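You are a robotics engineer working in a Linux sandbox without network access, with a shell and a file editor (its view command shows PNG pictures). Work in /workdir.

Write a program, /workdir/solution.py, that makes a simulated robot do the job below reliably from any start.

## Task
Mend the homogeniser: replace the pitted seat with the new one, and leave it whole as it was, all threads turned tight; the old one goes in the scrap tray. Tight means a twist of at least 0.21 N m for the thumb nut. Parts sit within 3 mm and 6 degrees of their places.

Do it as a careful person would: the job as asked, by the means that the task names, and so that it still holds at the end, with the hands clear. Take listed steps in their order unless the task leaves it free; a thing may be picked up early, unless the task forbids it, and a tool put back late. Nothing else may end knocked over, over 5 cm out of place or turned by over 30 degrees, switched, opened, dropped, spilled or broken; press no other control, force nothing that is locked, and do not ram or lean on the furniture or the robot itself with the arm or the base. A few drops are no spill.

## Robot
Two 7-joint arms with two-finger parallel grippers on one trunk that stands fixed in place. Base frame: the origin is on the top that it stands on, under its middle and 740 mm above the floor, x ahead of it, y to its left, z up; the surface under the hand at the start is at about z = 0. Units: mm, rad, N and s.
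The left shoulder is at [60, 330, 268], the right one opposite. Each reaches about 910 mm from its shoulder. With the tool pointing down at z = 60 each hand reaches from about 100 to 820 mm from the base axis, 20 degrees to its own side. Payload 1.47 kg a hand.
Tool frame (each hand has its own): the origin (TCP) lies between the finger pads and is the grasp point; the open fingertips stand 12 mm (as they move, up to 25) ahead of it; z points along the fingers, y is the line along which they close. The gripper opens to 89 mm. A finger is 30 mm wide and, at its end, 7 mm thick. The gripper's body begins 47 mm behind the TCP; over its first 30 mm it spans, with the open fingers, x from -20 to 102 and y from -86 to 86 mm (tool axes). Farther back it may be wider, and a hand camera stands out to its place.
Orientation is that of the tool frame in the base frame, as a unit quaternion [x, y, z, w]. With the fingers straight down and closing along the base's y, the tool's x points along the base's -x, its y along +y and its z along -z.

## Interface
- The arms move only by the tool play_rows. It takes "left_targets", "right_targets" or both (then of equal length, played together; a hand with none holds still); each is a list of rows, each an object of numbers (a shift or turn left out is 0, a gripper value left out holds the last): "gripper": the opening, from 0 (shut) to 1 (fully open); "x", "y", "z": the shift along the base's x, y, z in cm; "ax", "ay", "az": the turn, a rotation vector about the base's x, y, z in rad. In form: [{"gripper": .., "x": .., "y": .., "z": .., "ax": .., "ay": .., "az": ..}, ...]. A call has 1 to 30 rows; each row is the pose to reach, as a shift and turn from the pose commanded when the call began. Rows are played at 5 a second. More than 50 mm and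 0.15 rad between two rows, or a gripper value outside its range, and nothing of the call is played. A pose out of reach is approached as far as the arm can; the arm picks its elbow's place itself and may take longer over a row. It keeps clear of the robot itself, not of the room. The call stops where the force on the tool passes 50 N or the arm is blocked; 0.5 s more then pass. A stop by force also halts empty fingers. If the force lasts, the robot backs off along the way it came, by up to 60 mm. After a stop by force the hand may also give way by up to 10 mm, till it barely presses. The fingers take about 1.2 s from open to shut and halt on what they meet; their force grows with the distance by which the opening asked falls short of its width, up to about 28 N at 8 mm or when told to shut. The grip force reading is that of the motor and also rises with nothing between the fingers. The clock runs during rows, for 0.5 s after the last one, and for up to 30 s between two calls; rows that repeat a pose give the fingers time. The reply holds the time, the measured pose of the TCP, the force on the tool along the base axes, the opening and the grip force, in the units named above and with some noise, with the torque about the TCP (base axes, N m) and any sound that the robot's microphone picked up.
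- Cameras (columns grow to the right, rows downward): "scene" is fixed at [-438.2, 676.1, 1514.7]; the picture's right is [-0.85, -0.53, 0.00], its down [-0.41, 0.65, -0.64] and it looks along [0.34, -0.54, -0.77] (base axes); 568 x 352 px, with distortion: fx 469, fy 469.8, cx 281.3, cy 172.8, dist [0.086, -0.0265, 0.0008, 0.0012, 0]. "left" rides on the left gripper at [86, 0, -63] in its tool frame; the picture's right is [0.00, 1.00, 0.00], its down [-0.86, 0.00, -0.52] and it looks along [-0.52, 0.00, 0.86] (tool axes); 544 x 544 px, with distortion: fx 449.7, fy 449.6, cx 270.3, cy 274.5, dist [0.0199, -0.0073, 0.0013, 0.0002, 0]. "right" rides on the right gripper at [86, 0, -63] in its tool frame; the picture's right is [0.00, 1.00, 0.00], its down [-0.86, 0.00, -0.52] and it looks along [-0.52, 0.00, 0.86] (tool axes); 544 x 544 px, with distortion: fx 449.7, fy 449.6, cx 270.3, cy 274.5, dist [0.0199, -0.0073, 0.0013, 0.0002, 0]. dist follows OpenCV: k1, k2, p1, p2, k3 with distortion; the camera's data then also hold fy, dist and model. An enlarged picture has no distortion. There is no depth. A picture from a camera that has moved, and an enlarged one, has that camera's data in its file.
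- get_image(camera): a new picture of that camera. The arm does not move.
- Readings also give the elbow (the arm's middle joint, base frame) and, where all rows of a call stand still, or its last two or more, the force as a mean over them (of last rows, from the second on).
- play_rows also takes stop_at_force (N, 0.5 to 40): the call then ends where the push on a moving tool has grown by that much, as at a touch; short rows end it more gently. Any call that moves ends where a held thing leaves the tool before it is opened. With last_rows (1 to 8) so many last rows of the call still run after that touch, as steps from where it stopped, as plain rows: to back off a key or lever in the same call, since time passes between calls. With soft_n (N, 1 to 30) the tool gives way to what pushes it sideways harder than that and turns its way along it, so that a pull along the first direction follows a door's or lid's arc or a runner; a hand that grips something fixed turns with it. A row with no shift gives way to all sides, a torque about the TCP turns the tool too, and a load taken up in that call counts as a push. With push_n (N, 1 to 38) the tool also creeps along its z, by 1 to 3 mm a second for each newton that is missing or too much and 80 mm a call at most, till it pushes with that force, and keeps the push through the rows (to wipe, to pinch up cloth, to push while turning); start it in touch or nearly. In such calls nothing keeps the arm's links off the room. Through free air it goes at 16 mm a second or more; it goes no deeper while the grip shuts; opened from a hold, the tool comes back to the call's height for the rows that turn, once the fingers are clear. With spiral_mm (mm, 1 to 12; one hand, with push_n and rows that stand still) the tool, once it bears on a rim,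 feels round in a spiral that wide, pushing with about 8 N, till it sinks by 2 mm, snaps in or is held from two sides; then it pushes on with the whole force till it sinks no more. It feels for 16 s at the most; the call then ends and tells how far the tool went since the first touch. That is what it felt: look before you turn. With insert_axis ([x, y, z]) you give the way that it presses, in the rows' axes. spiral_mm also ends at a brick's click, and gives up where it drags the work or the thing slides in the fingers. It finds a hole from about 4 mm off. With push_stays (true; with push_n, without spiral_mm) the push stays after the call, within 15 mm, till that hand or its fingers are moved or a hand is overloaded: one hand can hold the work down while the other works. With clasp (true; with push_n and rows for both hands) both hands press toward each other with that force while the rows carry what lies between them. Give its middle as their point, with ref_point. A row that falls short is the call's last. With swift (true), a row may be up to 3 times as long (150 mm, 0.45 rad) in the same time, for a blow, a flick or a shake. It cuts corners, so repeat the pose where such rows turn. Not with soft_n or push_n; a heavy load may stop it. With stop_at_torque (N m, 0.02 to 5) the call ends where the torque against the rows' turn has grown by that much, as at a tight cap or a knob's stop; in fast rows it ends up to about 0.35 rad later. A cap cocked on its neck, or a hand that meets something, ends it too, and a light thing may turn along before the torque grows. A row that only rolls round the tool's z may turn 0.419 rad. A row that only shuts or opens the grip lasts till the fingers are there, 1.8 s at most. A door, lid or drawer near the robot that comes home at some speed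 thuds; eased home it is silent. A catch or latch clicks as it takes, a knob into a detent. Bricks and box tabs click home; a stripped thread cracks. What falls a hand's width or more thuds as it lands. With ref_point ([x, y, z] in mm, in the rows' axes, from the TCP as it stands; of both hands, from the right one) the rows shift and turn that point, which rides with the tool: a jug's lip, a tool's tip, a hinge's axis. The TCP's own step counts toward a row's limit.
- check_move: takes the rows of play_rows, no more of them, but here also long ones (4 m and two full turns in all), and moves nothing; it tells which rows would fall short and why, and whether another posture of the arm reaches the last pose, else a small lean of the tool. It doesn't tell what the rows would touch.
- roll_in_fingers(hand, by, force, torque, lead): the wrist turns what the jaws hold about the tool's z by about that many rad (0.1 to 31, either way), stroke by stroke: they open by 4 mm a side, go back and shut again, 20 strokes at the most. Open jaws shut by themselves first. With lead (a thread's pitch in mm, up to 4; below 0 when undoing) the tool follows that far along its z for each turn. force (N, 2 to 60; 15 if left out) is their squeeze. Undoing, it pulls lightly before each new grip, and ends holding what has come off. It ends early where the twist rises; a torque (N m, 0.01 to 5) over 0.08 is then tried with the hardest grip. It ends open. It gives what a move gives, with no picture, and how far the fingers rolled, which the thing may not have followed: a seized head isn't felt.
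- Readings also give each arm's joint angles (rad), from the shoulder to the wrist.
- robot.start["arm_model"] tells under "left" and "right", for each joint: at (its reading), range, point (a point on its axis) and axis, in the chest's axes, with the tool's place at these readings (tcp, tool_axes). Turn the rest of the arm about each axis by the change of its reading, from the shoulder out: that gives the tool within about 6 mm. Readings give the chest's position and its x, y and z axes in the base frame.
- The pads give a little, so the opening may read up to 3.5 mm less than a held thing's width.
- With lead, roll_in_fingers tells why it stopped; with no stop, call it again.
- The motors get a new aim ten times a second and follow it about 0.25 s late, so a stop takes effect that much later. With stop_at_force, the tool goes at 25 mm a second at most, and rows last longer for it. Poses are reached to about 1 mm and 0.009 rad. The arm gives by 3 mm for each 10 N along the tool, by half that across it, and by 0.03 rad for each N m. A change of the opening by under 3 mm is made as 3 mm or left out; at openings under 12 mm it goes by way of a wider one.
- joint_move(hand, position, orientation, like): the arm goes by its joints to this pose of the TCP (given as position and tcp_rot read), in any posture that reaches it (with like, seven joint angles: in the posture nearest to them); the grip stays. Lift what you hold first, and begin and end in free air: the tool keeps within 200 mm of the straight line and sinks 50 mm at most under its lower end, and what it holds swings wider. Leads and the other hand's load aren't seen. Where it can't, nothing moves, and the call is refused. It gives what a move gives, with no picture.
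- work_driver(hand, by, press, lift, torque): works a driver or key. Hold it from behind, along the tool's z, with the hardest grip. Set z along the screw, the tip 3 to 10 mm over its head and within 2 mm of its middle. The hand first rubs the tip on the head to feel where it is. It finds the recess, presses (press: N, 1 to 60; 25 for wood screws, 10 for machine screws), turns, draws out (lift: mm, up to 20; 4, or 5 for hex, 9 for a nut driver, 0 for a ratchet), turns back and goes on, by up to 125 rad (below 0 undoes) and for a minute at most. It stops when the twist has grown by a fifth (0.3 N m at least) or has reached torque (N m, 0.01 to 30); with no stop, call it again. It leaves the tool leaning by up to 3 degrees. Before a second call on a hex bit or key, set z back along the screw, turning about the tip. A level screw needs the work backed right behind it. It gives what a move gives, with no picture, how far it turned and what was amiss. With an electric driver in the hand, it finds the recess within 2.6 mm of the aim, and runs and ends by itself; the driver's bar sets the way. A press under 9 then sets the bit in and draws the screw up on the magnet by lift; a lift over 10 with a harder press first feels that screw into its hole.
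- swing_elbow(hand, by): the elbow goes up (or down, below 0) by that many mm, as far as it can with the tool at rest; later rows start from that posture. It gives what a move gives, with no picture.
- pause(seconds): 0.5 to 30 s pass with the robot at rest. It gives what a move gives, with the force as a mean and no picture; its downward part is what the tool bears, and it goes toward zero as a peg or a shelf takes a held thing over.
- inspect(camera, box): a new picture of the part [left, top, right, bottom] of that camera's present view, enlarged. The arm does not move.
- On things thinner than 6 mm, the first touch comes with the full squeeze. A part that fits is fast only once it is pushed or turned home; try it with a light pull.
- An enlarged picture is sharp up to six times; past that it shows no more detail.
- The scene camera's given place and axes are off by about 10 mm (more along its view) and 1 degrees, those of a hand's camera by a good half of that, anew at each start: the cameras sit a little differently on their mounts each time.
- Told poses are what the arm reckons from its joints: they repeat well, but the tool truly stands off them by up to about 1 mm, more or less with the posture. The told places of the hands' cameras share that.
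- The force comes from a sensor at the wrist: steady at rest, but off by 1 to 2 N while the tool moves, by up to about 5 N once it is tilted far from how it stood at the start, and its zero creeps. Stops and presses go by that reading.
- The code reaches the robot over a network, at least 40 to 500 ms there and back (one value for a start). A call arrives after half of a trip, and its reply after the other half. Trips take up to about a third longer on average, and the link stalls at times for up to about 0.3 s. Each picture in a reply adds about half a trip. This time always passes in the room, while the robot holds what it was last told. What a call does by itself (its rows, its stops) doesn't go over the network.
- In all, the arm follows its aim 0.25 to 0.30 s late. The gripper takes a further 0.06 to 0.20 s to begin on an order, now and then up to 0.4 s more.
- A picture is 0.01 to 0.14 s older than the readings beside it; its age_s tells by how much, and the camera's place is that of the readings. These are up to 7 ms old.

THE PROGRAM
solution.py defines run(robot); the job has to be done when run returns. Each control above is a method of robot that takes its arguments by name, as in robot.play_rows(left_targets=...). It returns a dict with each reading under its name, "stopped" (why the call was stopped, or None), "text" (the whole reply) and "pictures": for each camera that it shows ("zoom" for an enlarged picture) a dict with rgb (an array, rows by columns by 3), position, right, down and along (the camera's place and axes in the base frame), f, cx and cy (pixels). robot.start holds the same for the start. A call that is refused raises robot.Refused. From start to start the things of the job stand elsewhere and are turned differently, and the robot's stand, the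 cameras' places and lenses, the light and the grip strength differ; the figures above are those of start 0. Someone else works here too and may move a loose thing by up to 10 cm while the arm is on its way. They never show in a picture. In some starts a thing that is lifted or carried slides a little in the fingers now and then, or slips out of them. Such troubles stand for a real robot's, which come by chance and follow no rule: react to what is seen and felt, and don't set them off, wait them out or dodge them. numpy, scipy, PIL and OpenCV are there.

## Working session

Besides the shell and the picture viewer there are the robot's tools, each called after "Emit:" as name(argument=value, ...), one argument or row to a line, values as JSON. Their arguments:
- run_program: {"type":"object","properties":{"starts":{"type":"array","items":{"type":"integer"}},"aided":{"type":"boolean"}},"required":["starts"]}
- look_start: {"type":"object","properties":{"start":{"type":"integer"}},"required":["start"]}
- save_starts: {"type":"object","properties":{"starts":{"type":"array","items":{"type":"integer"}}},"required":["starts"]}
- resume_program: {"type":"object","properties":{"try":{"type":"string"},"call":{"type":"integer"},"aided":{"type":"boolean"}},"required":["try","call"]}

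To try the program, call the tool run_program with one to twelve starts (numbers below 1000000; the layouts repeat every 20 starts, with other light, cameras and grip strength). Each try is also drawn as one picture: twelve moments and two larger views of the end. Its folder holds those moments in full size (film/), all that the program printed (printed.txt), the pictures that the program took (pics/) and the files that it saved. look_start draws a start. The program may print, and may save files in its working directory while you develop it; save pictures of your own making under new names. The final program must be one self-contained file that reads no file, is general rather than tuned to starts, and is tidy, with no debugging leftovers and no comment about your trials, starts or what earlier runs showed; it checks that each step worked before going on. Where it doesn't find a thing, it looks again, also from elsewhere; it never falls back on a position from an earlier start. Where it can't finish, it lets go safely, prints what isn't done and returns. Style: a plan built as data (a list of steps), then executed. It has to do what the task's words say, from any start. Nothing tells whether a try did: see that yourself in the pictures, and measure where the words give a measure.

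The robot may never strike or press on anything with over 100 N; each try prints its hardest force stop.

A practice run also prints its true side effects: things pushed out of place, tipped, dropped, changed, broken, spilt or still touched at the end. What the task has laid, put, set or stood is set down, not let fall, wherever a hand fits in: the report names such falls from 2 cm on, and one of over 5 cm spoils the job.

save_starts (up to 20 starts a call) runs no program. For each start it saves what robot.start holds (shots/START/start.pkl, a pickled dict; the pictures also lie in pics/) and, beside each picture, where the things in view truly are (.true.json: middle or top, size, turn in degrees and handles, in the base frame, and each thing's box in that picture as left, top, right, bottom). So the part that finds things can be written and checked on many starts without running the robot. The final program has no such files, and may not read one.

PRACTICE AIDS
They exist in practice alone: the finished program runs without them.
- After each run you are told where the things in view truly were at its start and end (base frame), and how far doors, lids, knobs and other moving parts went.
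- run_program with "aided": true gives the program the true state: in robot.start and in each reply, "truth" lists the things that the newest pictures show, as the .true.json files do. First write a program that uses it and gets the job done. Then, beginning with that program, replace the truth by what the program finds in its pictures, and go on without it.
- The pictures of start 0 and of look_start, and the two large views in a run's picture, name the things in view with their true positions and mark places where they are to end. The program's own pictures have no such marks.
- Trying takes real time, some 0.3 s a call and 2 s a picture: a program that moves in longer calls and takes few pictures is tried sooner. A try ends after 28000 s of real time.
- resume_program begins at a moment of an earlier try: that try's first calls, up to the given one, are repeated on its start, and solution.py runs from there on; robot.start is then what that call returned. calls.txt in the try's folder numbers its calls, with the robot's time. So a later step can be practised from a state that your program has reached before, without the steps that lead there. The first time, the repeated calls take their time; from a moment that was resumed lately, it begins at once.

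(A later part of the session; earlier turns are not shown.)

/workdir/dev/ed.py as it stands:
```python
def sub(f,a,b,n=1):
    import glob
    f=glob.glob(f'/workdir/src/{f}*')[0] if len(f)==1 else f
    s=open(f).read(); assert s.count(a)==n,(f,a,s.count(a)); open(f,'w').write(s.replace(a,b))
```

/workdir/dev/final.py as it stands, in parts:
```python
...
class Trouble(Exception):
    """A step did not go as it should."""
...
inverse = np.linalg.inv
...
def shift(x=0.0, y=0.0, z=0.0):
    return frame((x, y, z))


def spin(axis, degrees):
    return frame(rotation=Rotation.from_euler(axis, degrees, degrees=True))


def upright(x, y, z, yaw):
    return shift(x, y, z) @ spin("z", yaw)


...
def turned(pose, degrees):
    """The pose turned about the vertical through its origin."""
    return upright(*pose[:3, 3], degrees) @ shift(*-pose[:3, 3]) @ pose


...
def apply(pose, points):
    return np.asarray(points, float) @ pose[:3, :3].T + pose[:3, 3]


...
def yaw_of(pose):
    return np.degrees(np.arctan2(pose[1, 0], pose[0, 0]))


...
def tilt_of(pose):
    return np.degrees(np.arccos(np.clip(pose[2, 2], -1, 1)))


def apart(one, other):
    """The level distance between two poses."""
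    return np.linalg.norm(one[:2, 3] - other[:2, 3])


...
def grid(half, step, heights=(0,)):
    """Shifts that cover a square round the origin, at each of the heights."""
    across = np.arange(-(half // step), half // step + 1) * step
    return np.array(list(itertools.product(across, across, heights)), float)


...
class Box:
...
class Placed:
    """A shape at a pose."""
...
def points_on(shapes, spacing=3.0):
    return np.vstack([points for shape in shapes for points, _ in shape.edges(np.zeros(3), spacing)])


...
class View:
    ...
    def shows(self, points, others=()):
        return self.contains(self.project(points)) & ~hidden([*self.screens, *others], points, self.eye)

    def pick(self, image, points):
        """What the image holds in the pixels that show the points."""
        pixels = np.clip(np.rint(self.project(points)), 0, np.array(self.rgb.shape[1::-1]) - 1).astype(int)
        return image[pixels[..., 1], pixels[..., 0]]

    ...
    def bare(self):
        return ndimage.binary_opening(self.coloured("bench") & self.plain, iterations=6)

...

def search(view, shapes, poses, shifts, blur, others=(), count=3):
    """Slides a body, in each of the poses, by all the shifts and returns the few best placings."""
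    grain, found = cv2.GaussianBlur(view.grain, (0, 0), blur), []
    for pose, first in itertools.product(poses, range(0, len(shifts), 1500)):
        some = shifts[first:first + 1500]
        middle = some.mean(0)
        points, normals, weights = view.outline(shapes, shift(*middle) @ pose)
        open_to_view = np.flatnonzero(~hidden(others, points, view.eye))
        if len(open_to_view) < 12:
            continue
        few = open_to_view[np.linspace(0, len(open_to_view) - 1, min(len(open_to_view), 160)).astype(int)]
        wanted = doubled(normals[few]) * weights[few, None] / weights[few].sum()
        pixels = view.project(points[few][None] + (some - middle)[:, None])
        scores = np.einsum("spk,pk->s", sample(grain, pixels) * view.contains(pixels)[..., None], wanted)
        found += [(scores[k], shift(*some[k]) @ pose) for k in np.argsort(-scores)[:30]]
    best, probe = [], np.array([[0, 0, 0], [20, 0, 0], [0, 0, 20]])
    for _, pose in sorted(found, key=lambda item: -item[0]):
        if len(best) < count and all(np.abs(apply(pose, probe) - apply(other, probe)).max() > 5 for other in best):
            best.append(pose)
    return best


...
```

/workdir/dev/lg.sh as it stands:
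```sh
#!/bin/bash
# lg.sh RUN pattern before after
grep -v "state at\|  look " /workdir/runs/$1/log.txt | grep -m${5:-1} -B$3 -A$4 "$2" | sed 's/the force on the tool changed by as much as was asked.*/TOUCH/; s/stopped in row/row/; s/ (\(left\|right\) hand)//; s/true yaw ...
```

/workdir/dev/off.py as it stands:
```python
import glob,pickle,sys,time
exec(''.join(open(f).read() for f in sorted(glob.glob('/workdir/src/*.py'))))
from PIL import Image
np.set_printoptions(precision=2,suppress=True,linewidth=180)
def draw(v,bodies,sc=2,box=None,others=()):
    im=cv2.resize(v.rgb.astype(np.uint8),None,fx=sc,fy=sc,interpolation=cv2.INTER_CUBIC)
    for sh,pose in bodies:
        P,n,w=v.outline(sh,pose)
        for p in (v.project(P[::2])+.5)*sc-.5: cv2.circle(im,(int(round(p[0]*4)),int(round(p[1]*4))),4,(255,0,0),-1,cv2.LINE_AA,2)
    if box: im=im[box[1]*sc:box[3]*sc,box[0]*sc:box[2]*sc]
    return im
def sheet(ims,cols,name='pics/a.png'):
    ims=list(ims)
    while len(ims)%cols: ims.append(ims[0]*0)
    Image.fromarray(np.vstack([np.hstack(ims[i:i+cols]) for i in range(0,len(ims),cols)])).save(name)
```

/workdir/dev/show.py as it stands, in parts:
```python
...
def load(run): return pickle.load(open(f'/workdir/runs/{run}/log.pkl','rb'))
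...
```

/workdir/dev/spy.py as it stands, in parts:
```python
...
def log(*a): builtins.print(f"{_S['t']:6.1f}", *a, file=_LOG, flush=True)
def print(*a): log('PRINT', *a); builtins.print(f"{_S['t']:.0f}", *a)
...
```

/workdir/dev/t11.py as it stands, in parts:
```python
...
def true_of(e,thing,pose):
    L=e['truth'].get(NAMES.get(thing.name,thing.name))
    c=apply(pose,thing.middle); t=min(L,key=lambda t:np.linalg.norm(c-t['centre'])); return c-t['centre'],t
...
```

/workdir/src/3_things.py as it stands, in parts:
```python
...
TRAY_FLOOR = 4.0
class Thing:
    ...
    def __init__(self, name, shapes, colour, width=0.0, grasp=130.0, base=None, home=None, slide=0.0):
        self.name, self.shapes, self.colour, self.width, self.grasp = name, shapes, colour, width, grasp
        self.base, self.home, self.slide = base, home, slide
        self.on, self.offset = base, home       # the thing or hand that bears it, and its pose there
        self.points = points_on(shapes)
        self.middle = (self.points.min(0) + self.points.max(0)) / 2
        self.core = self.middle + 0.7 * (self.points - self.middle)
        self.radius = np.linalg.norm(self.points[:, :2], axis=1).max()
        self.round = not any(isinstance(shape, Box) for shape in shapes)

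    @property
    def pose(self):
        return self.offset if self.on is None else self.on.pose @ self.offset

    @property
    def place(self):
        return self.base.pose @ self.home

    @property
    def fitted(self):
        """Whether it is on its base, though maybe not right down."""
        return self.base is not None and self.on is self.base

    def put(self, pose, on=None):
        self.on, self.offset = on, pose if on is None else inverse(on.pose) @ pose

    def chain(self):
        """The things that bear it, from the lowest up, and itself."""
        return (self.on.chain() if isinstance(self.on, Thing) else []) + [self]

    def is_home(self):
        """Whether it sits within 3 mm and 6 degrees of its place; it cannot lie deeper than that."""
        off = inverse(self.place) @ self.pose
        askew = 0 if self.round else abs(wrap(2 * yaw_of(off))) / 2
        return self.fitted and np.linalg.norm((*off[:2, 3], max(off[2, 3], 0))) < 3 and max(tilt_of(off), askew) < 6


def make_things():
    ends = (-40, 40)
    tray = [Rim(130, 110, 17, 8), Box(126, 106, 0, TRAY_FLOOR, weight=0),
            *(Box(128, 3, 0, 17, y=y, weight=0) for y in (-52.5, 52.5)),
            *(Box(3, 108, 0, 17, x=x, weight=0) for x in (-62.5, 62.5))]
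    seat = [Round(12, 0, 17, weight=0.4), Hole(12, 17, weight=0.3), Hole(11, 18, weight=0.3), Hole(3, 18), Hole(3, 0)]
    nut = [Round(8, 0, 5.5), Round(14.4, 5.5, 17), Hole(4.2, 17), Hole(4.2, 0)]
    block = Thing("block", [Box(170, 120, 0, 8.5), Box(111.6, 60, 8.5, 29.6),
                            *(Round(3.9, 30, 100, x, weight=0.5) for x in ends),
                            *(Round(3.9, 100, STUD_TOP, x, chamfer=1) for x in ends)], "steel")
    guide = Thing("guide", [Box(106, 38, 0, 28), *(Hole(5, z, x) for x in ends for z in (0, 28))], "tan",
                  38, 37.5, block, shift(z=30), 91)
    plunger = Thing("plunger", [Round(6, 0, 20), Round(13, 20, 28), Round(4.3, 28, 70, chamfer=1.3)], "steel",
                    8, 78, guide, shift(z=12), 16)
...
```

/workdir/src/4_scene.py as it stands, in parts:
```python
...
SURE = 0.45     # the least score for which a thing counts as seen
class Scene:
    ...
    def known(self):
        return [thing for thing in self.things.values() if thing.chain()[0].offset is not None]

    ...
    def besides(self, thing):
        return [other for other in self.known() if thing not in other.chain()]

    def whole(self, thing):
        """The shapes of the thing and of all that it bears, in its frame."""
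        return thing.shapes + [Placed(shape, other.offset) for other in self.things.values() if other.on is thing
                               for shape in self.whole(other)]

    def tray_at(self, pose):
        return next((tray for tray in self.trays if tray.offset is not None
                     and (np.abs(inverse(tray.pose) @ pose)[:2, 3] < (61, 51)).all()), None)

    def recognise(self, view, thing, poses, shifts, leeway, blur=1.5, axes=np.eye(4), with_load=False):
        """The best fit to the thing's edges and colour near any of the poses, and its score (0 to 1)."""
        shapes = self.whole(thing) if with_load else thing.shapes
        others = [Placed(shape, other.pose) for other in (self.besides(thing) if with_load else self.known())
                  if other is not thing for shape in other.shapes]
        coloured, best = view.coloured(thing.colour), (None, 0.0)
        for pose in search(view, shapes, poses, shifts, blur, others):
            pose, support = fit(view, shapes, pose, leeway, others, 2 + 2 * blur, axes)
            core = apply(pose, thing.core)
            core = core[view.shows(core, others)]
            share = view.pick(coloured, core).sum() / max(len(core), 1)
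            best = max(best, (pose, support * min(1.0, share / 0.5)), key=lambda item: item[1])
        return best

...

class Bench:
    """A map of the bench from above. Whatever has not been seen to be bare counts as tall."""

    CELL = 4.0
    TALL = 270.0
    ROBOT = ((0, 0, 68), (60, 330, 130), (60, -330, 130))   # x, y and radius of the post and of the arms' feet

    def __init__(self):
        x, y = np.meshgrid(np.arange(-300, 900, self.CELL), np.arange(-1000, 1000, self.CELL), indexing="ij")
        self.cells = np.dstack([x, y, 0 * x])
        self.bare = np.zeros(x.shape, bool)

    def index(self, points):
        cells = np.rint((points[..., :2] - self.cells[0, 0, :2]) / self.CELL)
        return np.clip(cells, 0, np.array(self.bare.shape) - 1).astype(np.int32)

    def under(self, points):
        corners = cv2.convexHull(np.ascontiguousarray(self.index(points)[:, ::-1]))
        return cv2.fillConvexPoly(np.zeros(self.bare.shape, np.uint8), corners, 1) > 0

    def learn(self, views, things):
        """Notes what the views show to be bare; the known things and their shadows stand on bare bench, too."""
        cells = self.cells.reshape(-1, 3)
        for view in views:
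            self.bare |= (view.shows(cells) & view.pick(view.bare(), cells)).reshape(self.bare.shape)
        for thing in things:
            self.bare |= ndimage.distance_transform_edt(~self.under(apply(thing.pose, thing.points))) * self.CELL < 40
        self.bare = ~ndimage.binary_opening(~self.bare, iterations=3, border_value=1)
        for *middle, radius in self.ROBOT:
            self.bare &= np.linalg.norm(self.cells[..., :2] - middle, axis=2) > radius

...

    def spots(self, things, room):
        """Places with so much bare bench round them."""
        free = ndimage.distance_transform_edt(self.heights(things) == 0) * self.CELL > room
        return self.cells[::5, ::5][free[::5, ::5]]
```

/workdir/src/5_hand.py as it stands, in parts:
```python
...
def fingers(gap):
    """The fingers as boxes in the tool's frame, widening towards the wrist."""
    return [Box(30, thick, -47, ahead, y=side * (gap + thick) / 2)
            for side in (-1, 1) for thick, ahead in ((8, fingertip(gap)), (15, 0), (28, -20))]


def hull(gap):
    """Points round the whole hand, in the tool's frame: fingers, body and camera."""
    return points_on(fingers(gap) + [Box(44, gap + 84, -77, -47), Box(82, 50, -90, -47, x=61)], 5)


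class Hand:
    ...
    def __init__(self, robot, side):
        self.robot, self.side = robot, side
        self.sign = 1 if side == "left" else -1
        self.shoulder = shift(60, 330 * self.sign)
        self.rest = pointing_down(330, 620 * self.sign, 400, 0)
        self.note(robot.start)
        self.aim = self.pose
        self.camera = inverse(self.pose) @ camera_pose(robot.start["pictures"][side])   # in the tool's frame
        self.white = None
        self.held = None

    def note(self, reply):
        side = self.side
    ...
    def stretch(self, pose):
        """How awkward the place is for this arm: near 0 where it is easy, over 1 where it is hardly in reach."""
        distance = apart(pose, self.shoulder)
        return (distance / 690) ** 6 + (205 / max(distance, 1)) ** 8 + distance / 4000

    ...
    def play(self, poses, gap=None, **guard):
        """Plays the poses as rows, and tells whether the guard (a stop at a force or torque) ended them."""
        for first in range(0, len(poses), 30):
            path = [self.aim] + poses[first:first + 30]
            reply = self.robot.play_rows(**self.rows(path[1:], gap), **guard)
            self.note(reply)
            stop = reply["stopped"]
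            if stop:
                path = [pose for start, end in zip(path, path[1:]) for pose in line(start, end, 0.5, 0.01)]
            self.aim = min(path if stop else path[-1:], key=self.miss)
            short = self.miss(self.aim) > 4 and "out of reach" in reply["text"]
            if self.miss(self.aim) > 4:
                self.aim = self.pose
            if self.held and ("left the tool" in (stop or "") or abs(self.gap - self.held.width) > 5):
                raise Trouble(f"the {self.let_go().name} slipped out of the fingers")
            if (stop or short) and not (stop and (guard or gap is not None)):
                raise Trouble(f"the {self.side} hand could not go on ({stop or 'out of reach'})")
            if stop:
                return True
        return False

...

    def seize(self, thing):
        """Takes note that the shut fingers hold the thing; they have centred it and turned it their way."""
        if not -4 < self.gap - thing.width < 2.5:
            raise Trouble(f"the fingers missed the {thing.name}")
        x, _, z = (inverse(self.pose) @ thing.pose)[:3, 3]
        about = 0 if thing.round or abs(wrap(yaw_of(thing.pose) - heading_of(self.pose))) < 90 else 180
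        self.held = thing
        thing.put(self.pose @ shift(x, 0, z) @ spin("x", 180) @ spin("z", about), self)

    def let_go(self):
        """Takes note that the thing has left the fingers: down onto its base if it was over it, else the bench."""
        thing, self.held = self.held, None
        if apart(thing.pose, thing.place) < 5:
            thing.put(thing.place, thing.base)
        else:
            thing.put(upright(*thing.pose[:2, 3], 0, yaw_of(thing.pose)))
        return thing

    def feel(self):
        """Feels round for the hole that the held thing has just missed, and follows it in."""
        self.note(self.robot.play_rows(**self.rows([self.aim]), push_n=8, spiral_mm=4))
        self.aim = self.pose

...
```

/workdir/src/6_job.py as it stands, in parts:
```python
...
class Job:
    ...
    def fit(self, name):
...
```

```bash
cd /workdir; for r in 019_start27 019_start31; do W=150 dev/lg.sh $r "PRINT" 0 24 | grep -v "#"; done; grep -l "mover\|moved" runs/019*/printed.txt; tail -5 runs/019_start27/printed.txt | cut -c1-300; sed -n 360,366p runs/019_start27/calls.txt | cut -c1-200
```

```text
 637.6 PRINT fit first nut: the fingers missed the first nut
 637.6 STEP free_hand cpu 29
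 642.6 STEP fit first nut cpu 29
 644.2 see first nut 0.00 
 644.2 see first nut 0.90 (358.9,-349.1,-0.0 y53.0 t0.0) err [-0.1 -0.1 -0.5] ty -40.0 tilt 0 
 648.9 see first nut 0.89 (358.8,-349.0,-0.0 y53.0 t0.0) err [-0.2 -0. -0.5] ty -40.0 tilt 0 
 662.6 see block 0.78 (335.7,-180.2,0.0 y43.9 t0.0) err [-0.3 -1.2 -0.5] ty -136.0 tilt 0 
 662.6 see first nut 0.84 (366.7,-151.1,129.6 y43.7 t3.0) err [ 1.4 -0.4 1.1] ty 11.0 tilt 0 HELD
 670.6 SPIRAL
 639.1 PRINT fit first nut: the fingers missed the first nut
 639.1 STEP free_hand cpu 28
 644.2 STEP fit first nut cpu 28
 645.6 see first nut 0.14 (264.2,22.0,-0.0 y46.6 t0.0) err [-55.8 11. -0.5] ty -116.0 tilt 0 
 645.6 see first nut 0.74 (319.9,10.9,-0.0 y46.6 t0.0) err [-0.1 -0.1 -0.5] ty -116.0 tilt 0 
 648.0 see first nut 0.88 (320.4,11.4,-0.0 y46.6 t0.0) err [ 0.4 0.4 -0.5] ty -116.0 tilt 0 
 661.3 see block 0.54 (193.1,135.8,0.0 y53.3 t0.0) err [ 0.1 -0.2 -0.5] ty -127.0 tilt 0 
 661.3 see first nut 0.88 (216.8,166.8,127.8 y83.4 t0.5) err [-0.2 -1.2 -0.7] ty -79.0 tilt 0 HELD
 670.2 see block 0.79 (193.4,136.4,0.0 y53.2 t0.0) err [ 0.4 0.4 -0.5] ty -127.0 tilt 0 
 670.2 see first nut 0.76 (217.3,168.5,113.7 y53.2 t0.0) err [ 0.3 -0.5 0.2] ty -77.0 tilt 0 
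638 fit first nut: the fingers missed the first nut
1004 The homogeniser is mended.
360 631.3 s check_move
361 632.2 s play_rows
362 633.8 s play_rows
363 635.9 s play_rows
364 637.6 s play_rows
365 639.1 s play_rows
366 642.6 s play_rows
```

```bash
cd /workdir; cat dev/show.py | head -60; python3 - <<'E'
import pickle,numpy as np,cv2
L=pickle.load(open('runs/019_start20/log.pkl','rb'))
for i,e in enumerate(L):
    if 480<e['t']<500: print(i,e['t'],e['tag'],e['truth'].get('pitted seat'))
i=[i for i,e in enumerate(L) if abs(e['t']-492.9)<.1][0]
a=L[i]['pic']['rgb']; b=L[i+1]['pic']['rgb']; c=L[i-2]['pic']['rgb']
cv2.imwrite('pics/a.png',np.hstack([cv2.resize(np.asarray(x)[120:360,150:390],None,fx=2,fy=2,interpolation=cv2.INTER_CUBIC) for x in (c,a,b)])[...,::-1])
E
```

```text
# show.py RUN cols scale idx...   draws the fits of each look
exec(open('/workdir/dev/off.py').read())
def load(run): return pickle.load(open(f'/workdir/runs/{run}/log.pkl','rb'))
def view_of(e): return View(e['pic'],e['cam'],[Placed(b,e['tool']) for b in fingers(e['gap'])],e['white'])
if __name__=='__main__':
    L=load(sys.argv[1]); T=make_things(); ims=[]; sc=float(sys.argv[3])
    for i in sys.argv[4:]:
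        raw=i.endswith('r'); i=int(i.rstrip('r')); e=L[i]; v=view_of(e)
        im=draw(v,[] if raw else [(T[n].shapes,p) for n,p,s in e['fits'] if p is not None],2)
        im=cv2.resize(im,None,fx=sc/2,fy=sc/2,interpolation=cv2.INTER_AREA)
        cv2.putText(im,f"{i} {e['tag']} "+' '.join(f'{s:.2f}' for n,p,s in e['fits'][:4]),(4,14),0,0.5,(255,255,0),1); ims.append(im)
    sheet(ims,int(sys.argv[2]))
def crop(run,i,half=60,sc=4,name=None,raw=False,T=make_things()):
    e=load(run)[i]; v=view_of(e); F=[f for f in e['fits'] if f[1] is not None and (name is None or f[0]==name)]; n,p,s=F[0] if name else F[-1]
    c=np.clip(v.project(apply(p,T[n].middle)),half,544-half).astype(int)
    im=draw(v,[] if raw else [(T[n].shapes,p)],sc,(c[0]-half,c[1]-half,c[0]+half,c[1]+half)).copy()
    cv2.putText(im,f"{run[4:]} {i} {n} {s:.2f}",(4,14),0,0.5,(255,255,0),1); return im
28 480.9 scrap pitted seat [{'name': 'pitted seat', 'centre': [175.0, -31.0, 38.0], 'size': [24.0, 24.0, 18.0], 'yaw': -112.0, 'tilt': 35, 'foot_top_z': [22.0, 53.0]}]
29 492.9 scrap pitted seat [{'name': 'pitted seat', 'centre': [175.0, -31.0, 38.0], 'size': [24.0, 24.0, 18.0], 'yaw': -112.0, 'tilt': 35, 'foot_top_z': [22.0, 53.0]}]
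30 497.6 scrap pitted seat [{'name': 'pitted seat', 'centre': [175.0, -31.0, 38.0], 'size': [24.0, 24.0, 18.0], 'yaw': -112.0, 'tilt': 35, 'foot_top_z': [22.0, 53.0]}]
```

View /workdir/pics/a.png

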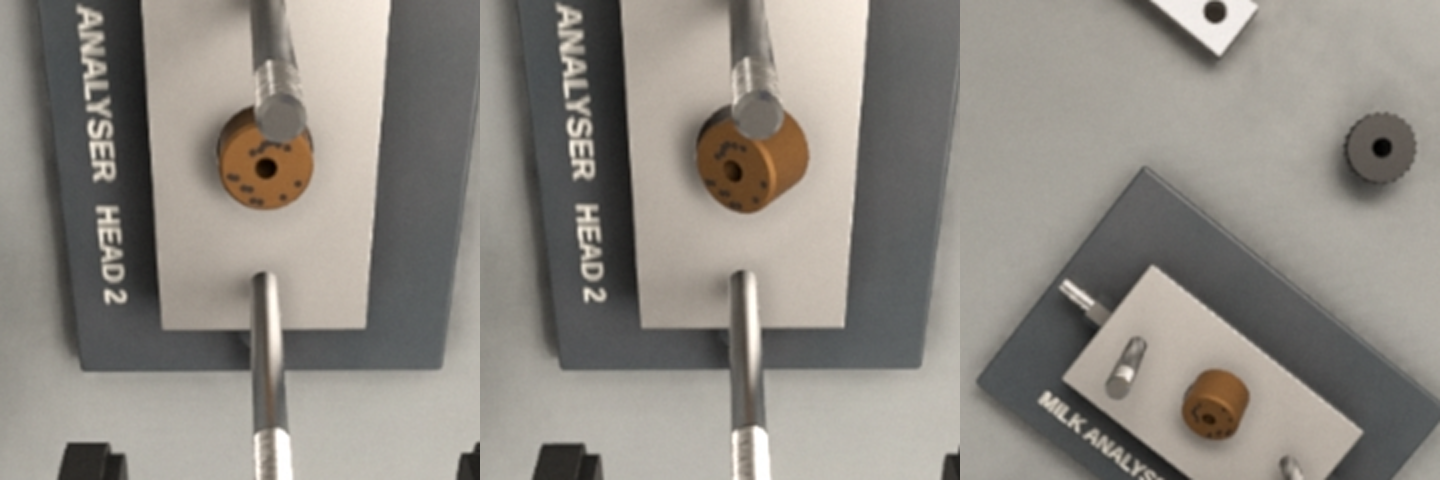

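```bash
cd /workdir; grep -n "gap=0\.\|gap=[0-9]\.[0-9] \|gap=8\." runs/01[012]_start1/log.txt runs/010_start2/log.txt | head -8 | cut -c1-220; grep -n -i "left the\|thud" runs/0*/printed.txt | cut -c1-260 | head; grep -h "HELD" runs/01[5-9]*/log.txt | awk '{ if (match($0,/t[0-9.]+\)/)) t=substr($0,RSTART+1,RLENGTH-2); if (t>3.5 || $NF!="HELD" || $(NF-1)>2) print}' | cut -c1-150 | tr -s ' ' | head -20
```

```text
runs/007_start6/printed.txt:10:408.4 go r p=[254.4, -402.2, 163.8] e=[-167.14   -0.06   -0.47] F=[-0.5, 0.2, 0.0] T=[-0.02, -0.07, -0.01] gap=0.0 gf=22.3 stopped in row 11 (right hand): the held thing left the tool ['heard: thud']
runs/008_start6/printed.txt:1:429.9 go r p=[330.5, -200.0, 174.4] e=[-91.13  -0.08  -0.08] F=[-0.1, 0.1, 0.3] T=[0.01, -0.02, -0.01] gap=0.0 gf=22.1 stopped in row 5 (right hand): the held thing left the tool; ['stops so far: 1, the hardest at 50 N']
 388.8 see second nut 0.86 (159.7,-59.4,30.7 y70.4 t4.2) err [0.5 1. 0.2] true yaw 18.0 tilt 0 HELD
 253.0 see first nut 0.85 (240.6,21.3,31.4 y55.8 t3.9) err [1.3 0.8 1.9] true yaw 132.0 tilt 0 HELD
 254.9 see first nut 0.81 (239.2,-39.0,30.4 y69.9 t4.1) err [0.1 0.4 0.8] true yaw 27.0 tilt 0 HELD
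 381.4 see second nut 0.83 (260.0,41.0,29.8 y55.1 t4.2) err [ 0.6 -0.5 0.3] true yaw -78.0 tilt 0 HELD
 638.6 see second nut 0.85 (125.0,12.2,128.4 y28.5 t3.6) err [ 1.6 -0.1 0.9] true yaw -104.0 tilt 1 HELD
 668.7 see first nut 0.84 (124.1,-67.8,129.4 y-1.4 t3.7) err [1.6 0.2 0.8] true yaw -44.0 tilt 1 HELD
 455.9 see second nut 0.88 (180.1,-100.2,28.7 y-90.1 t3.9) err [0.2 0.3 0.2] true yaw -94.0 tilt 0 HELD
 630.5 see new seat 0.70 (255.6,-241.9,129.1 y-93.8 t4.0) err [-0.2 -0.3 1.1] true yaw 176.0 tilt 0 HELD
 807.1 see first nut 0.87 (258.8,-198.6,128.1 y27.4 t3.9) err [ 0.3 -0.8 0.6] true yaw -101.0 tilt 0 HELD
 237.6 see first nut 0.86 (279.8,-99.8,30.0 y59.3 t3.7) err [ 0.5 -0.2 0.4] true yaw 91.0 tilt 0 HELD
 364.5 see second nut 0.88 (441.8,-300.0,30.5 y-0.3 t3.7) err [0.3 0. 1. ] true yaw -142.0 tilt 0 HELD
 643.3 see second nut 0.85 (307.0,-159.9,129.4 y30.5 t3.9) err [0.5 0.8 0.9] true yaw -112.0 tilt 0 HELD
 295.5 see first nut 0.90 (321.1,98.8,30.6 y-46.7 t3.7) err [ 0.7 -0.8 0.1] true yaw 78.0 tilt 0 HELD
 254.0 see first nut 0.88 (300.8,78.4,30.3 y-50.1 t3.6) err [ 0.5 -1.2 0.8] true yaw 91.0 tilt 0 HELD
```

```bash
cd /workdir; cat > dev/t16.py <<'E'
# slides in the fingers: truth against the belief before the look
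import sys; A=sys.argv[1:]; sys.argv=sys.argv[:1]
exec(open('dev/t11.py').read())
T=make_things()
for run in sorted(sum((glob.glob(a) for a in A),[])):
    for i,e in enumerate(load(run[5:])):
        for n,(on,p) in e['belief'].items():
            if on=='HAND' and e['truth']:
                err,t=true_of(e,T[n],p); err=-err@e['tool'][:3,:3]
                if np.linalg.norm(err)>2.5 or t['tilt']>2: print(run[5:],i,n,err.round(1),t['tilt'])
E
python3 dev/t16.py 'runs/01[589]_*'; ls runs/010_start1 runs/012_start1; grep -n -i "yoke" runs/01[012]_start1/log.txt | head -12 | cut -c1-200
```

```text
015_start14 48 second nut [-2.6  0.1 -0.6] 0
015_start16 21 yoke [-0.4 -2.3 -1.5] 0
015_start16 42 second nut [-2.4 -1.4 -0.3] 0
015_start17 15 first nut [ 2.1 -1.4  1. ] 0
015_start17 18 second nut [ 1.6 -1.8  1.1] 0
015_start17 21 yoke [ 4.  -1.6 -1.1] 1
015_start17 22 yoke [ 2.8  0.  -0.8] 1
015_start9 21 yoke [ 2.5  0.1 -1.3] 1
018_start9 21 yoke [ 2.  -0.5 -1.7] 0
018_start9 24 guide [ 1.4 -0.3 -2.1] 0
019_start24 24 guide [ 0.9 -0.1  2.6] 0
019_start31 39 yoke [-0.1  0.7  2.9] 0
runs/010_start1:
calls.txt
film
film.png
log.pkl
log.txt
pics
printed.txt
solution.py

runs/012_start1:
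calls.txt
film
film.png
log.txt
pics
printed.txt
solution.py
runs/011_start1/log.txt:154:   align yoke [0. 1. 0.] -74.0 0
runs/011_start1/log.txt:155:   align yoke [0. 0. 0.] -74.0 0
runs/011_start1/log.txt:159:    yoke [298.0, -114.0, 100.0] -74.0 0 [94.0, 106.0] [106.0, 26.0, 12.0]
runs/012_start1/log.txt:85:    yoke [297.0, -115.0, 100.0] -74.0 0 [94.0, 106.0] [106.0, 26.0, 12.0]
```

```bash
cd /workdir; cp -r src dev/src_019; cat > /tmp/p.py <<'E'
import sys; sys.path.insert(0,'dev')
from ed import sub
# ---- vision: search takes trials
sub('2','''def search(view, shapes, poses, shifts, blur, others=(), count=3):
    """Slides a body, in each of the poses, by all the shifts and returns the few best placings."""
    grain, found = cv2.GaussianBlur(view.grain, (0, 0), blur), []
    for pose, first in itertools.product(poses, range(0, len(shifts), 1500)):
        some = shifts[first:first + 1500]
        middle = some.mean(0)
''','''def search(view, shapes, trials, blur, others=(), count=4):
    """Slides a body about and returns the few best placings; each trial is a pose and the shifts to try with it."""
    grain, found = cv2.GaussianBlur(view.grain, (0, 0), blur), []
    for pose, some in ((pose, shifts[k:k + 1500]) for pose, shifts in trials for k in range(0, len(shifts), 1500)):
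        middle = some.mean(0)
''')
# ---- things
sub('3','''        self.points = points_on(shapes)
''','''        self.fallen = False                     # whether it was let fall, and so may lie in any way
        self.points = points_on(shapes)
''')
sub('3','''    def put(self, pose, on=None):
''','''    @property
    def centre(self):
        return apply(self.pose, self.middle)

    @property
    def bottom(self):
        return apply(self.pose, self.points)[:, 2].min()

    @property
    def tipped(self):
        return tilt_of(self.pose) > 12

    @property
    def parked(self):
        """Whether it stands upright on the bench or in a tray."""
        return not self.fitted and tilt_of(self.pose) < 3 and self.bottom < TRAY_FLOOR + 2

    def put(self, pose, on=None):
''')
sub('3','''        return self.fitted and np.linalg.norm((*off[:2, 3], max(off[2, 3], 0))) < 3 and max(tilt_of(off), askew) < 6
''','''        return self.fitted and np.linalg.norm((*off[:2, 3], max(off[2, 3], 0))) < 3 and max(tilt_of(off), askew) < 6

    def attitudes(self, tipped):
        """The ways in which it may stand, or else lie, with its middle at the origin."""
        before = 0 if self.offset is None else yaw_of(self.pose)
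        if not self.round:
            leans = [spin("y", -22), spin("y", -10), spin("y", 10), spin("y", 22), spin("x", -20), spin("x", 20)]
            poses = [spin("z", before + turn) @ lean for turn in range(-90, 90, 6)
                     for lean in (leans if tipped else [np.eye(4)])]
        elif tipped:
            poses = [spin("z", turn) @ spin("y", lean) for turn in range(0, 360, 20) for lean in (20, 41, 65, 90, 135)]
            poses.append(spin("y", 180))
        else:
            poses = [np.eye(4)]
        return [pose @ shift(*-self.middle) for pose in poses]
''')
s=open('src/4_scene.py').read()
a=s.index('    def recognise'); b=s.index('class Bench')
s=s[:a]+'''    def recognise(self, view, thing, trials, leeway, blur=1.5, axes=np.eye(4), with_load=False):
        """The best fit to the thing's edges and colour that the trials lead to, and its score (0 to 1)."""
        shapes = self.whole(thing) if with_load else thing.shapes
        others = [Placed(shape, other.pose) for other in (self.besides(thing) if with_load else self.known())
                  if other is not thing for shape in other.shapes]
        coloured, best = view.coloured(thing.colour), (None, 0.0)
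        for pose in search(view, shapes, trials, blur, others):
            pose, support = fit(view, shapes, pose, leeway, others, 2 + 2 * blur, axes)
            core = apply(pose, thing.core)
            core = core[view.shows(core, others)]
            share = view.pick(coloured, core).sum() / max(len(core), 1)
            best = max(best, (pose, support * min(1.0, share / 0.5)), key=lambda item: item[1])
        return best

    def in_fingers(self, view, thing):
        axes, middle = thing.on.pose, shift(*thing.middle)
        shifts = apply(axes, grid(8, 1, (-0.6, 0.6))[:, (0, 2, 1)]) - axes[:3, 3]
        trials = [(thing.pose @ middle @ spin("y", pitch) @ inverse(middle), shifts)
                  for pitch in ((0, -9, 9) if thing.round else (0, -5, 5, -10, 10))]
        leeway = (3, 1, 1, 0, 0.5, 0) if thing.round else (3, 1, 1, 0, 2, 0.5)
        return self.recognise(view, thing, trials, leeway, axes=axes)

    def on_base(self, view, thing):
        trials = [(thing.place @ shift(z=z), grid(0, 1, range(-3, 3))) for z in np.arange(0, thing.slide + 3, 6)]
        leeway = (1, 0.1, 3, 0, 0, 0) if thing.round else (1, 1, 3, 1, 1, 1)
        return self.recognise(view, thing, trials, leeway, axes=spin("z", yaw_of(view.pose)))

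    def standing(self, view, thing):
        turns = (0,) if thing.round else (0, -3, 3)
        trials = [(turned(thing.pose, turn), grid(10, 1)) for turn in turns]
        return self.recognise(view, thing, trials, (3, 3, 0, 0, 0, max(turns)))

    def anywhere(self, view, thing, tipped):
        """Tries the thing, at rest on whatever is known to be there, wherever the view shows its colour."""
        step = 6 if thing.radius > 70 else 3
        likely = ndimage.binary_closing(view.coloured(thing.colour) & ~view.bare(), iterations=2 * step)
        relief, spots = self.bench.relief(self.besides(thing)), grid(500, step) + (*view.eye[:2], 0)
        if thing.base:
            spots = spots[self.bench.at(ndimage.binary_dilation(self.bench.bare, iterations=4), spots)]
        for taken in self.dead_ends + [other.centre for other in self.besides(thing) if other.shapes is thing.shapes]:
            spots = spots[np.linalg.norm((spots - taken)[:, :2], axis=1) > 15]
        trials, few = [], slice(None, None, len(thing.points) // 40)
        for pose in thing.attitudes(tipped):
            body = apply(pose, thing.points[few]) * (0.7, 0.7, 1)
            some = spots + (0, 0, -apply(pose, thing.points)[:, 2].min())
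            if thing.base:
                raised = self.bench.at(ndimage.maximum_filter(relief, int(thing.radius / 2)), spots) > 0
                rests = (self.bench.at(relief, spots[raised, None] + body) - body[:, 2]).max(1)
                some[raised, 2] = np.maximum(some[raised, 2], rests)
            some = some[view.pick(likely, some)]
            trials.append((pose, some[view.shows(some)]))
        if not thing.base:
            leeway = (8, 8, 5, 0.5, 0.5, 5)
        elif tipped:
            leeway = (8, 8, 0.05 if thing.round else 5, 10, 10, 10)
        else:
            leeway = (8, 8, 0, 0, 0, 0 if thing.round else 5)
        return self.recognise(view, thing, trials, leeway, step / 2, with_load=True)

    def confirm(self, view, thing):
        """Looks for the thing close to where it is believed to be, and notes its pose if it is there."""
        if thing.fallen:
            before = thing.centre
            return self.discover([view], thing) and np.linalg.norm((thing.centre - before)[:2]) < 20
        where = self.in_fingers if isinstance(thing.on, Hand) else self.on_base if thing.fitted else self.standing
        pose, score = where(view, thing)
        if score > SURE:
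            thing.put(pose, thing.on)
        return score > SURE

    def discover(self, views, thing):
        """Looks for the thing all over the views, and notes the likeliest pose, if there is any."""
        finds = [(0.0, None, None)]
        for view, tipped in itertools.product(views, (False, True) if thing.base else (False,)):
            pose, score = self.anywhere(view, thing, tipped)
            finds.append((score - 0.08 * tipped, pose, None))
            if tipped:
                pose, score = self.on_base(view, thing)
                finds.append((score + 0.03, pose, thing.base))
        score, pose, base = max(finds, key=lambda item: item[0])
        if score > SURE and thing.base:
            thing.put(pose, base or self.tray_at(pose))
            thing.fallen = thing.fallen or not thing.parked
        elif score > SURE:
            thing.put(upright(*pose[:2, 3], 0, yaw_of(pose)))
        return score > SURE


'''+s[b:]
a=s.index('    def under(self')
s=s[:a]+'''    def at(self, layer, points):
        return layer[tuple(np.moveaxis(self.index(points), -1, 0))]

'''+s[a:]
a=s.index('        for *middle, radius in self.ROBOT'); b=s.index('    def spots(')
s=s[:a]+'''
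    def relief(self, things, margin=0.0):
        """How high the things stand in each cell, or within the margin of it."""
        ground = np.zeros(self.bare.shape)
        for thing in things:
            for shape in thing.shapes:
                points = apply(thing.pose, points_on([shape], 10))
                ground = np.maximum(ground, self.under(points) * points[:, 2].max())
        return self.widened(ground, margin)

    def heights(self, things, margin=0.0):
        """The relief, together with the robot and all that is unknown."""
        return np.maximum(self.relief(things, margin), self.widened(self.TALL * (self.robot | ~self.bare), margin))

    def widened(self, ground, margin):
        return ndimage.maximum_filter(ground, 2 * int(margin / self.CELL) + 1)

    def lowest(self, ground, body, pose):
        """The height of the pose at which the body (points in its frame) would touch down."""
        points = apply(pose, body)
        return pose[2, 3] + (self.at(ground, points) - points[:, 2]).max()

'''+s[b:]
s=s.replace('''        self.bare = np.zeros(x.shape, bool)
''','''        self.bare = np.zeros(x.shape, bool)
        self.robot = np.any([np.hypot(x - ahead, y - aside) < radius for ahead, aside, radius in self.ROBOT], axis=0)
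''')
open('src/4_scene.py','w').write(s)
# ---- hand
sub('5','''    """Points round the whole hand, in the tool's frame: fingers, body and camera."""
    return points_on(fingers(gap) + [Box(44, gap + 84, -77, -47), Box(82, 50, -90, -47, x=61)], 5)
''','''    """Points round the whole hand, in the tool's frame: fingers, body, camera with its bracket, and wrist."""
    return points_on(fingers(gap) + [Box(44, gap + 84, -77, -47), Box(42, 50, -90, -47, x=81),
                                     Box(40, 50, -90, -67, x=40), Box(70, 70, -250, -120)], 5)
''')
sub('5','''        self.held = None

''','''        self.held, self.span = None, 0.0

''')
sub('5','''        distance = apart(pose, self.shoulder)
''','''        distance = apart(pose @ shift(z=-150), self.shoulder)
''')
sub('5','abs(self.gap - self.held.width) > 5):\n                raise Trouble(f"the {self.let_go().name} slipped out of the fingers")',
 'abs(self.gap - self.span) > 5):\n                raise Trouble(f"the {self.let_go(fallen=True).name} slipped out of the fingers")')
s=open('src/5_hand.py').read()
a=s.index('    def seize'); b=s.index('    def feel')
s=s[:a]+'''    def seize(self, thing):
        """Takes note that the shut fingers hold the thing; they have centred it and turned it their way."""
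        least, most = (-14, 8) if thing.fallen and thing.round else (-4, 2.5)
        if not least < self.gap - thing.width < most:
            raise Trouble(f"the fingers missed the {thing.name}")
        local = inverse(self.pose) @ thing.pose @ shift(*thing.middle)
        lean = spin("y", np.degrees(np.arctan2(local[0, 2], local[2, 2])) if thing.tipped and thing.round else 180)
        about = spin("z", 180 if thing.round or local[0, 0] > 0 else 0)
        thing.put(self.pose @ shift(local[0, 3], 0, local[2, 3]) @ lean @ about @ shift(*-thing.middle), self)
        self.held, self.span, thing.fallen = thing, self.gap, False

    def let_go(self, fallen=False):
        """Takes note that the thing has left the fingers: down onto its base if it was over it, else the bench."""
        thing, self.held = self.held, None
        thing.fallen = fallen
        if apart(thing.pose, thing.place) < 5:
            thing.put(thing.place, thing.base)
        else:
            thing.put(upright(*thing.centre[:2], 0, yaw_of(thing.pose)))
        return thing

'''+s[b:]
open('src/5_hand.py','w').write(s)
E
python3 /tmp/p.py; cat dev/off.py | head -40; cat dev/head.py | head
```

```text
import glob,pickle,sys,time
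exec(''.join(open(f).read() for f in sorted(glob.glob('/workdir/src/*.py'))))
from PIL import Image
np.set_printoptions(precision=2,suppress=True,linewidth=180)
def draw(v,bodies,sc=2,box=None,others=()):
    im=cv2.resize(v.rgb.astype(np.uint8),None,fx=sc,fy=sc,interpolation=cv2.INTER_CUBIC)
    for sh,pose in bodies:
        P,n,w=v.outline(sh,pose)
        for p in (v.project(P[::2])+.5)*sc-.5: cv2.circle(im,(int(round(p[0]*4)),int(round(p[1]*4))),4,(255,0,0),-1,cv2.LINE_AA,2)
    if box: im=im[box[1]*sc:box[3]*sc,box[0]*sc:box[2]*sc]
    return im
def sheet(ims,cols,name='pics/a.png'):
    ims=list(ims)
    while len(ims)%cols: ims.append(ims[0]*0)
    Image.fromarray(np.vstack([np.hstack(ims[i:i+cols]) for i in range(0,len(ims),cols)])).save(name)
import itertools
import cv2
import numpy as np
from scipy import ndimage
from scipy.spatial.transform import Rotation
```

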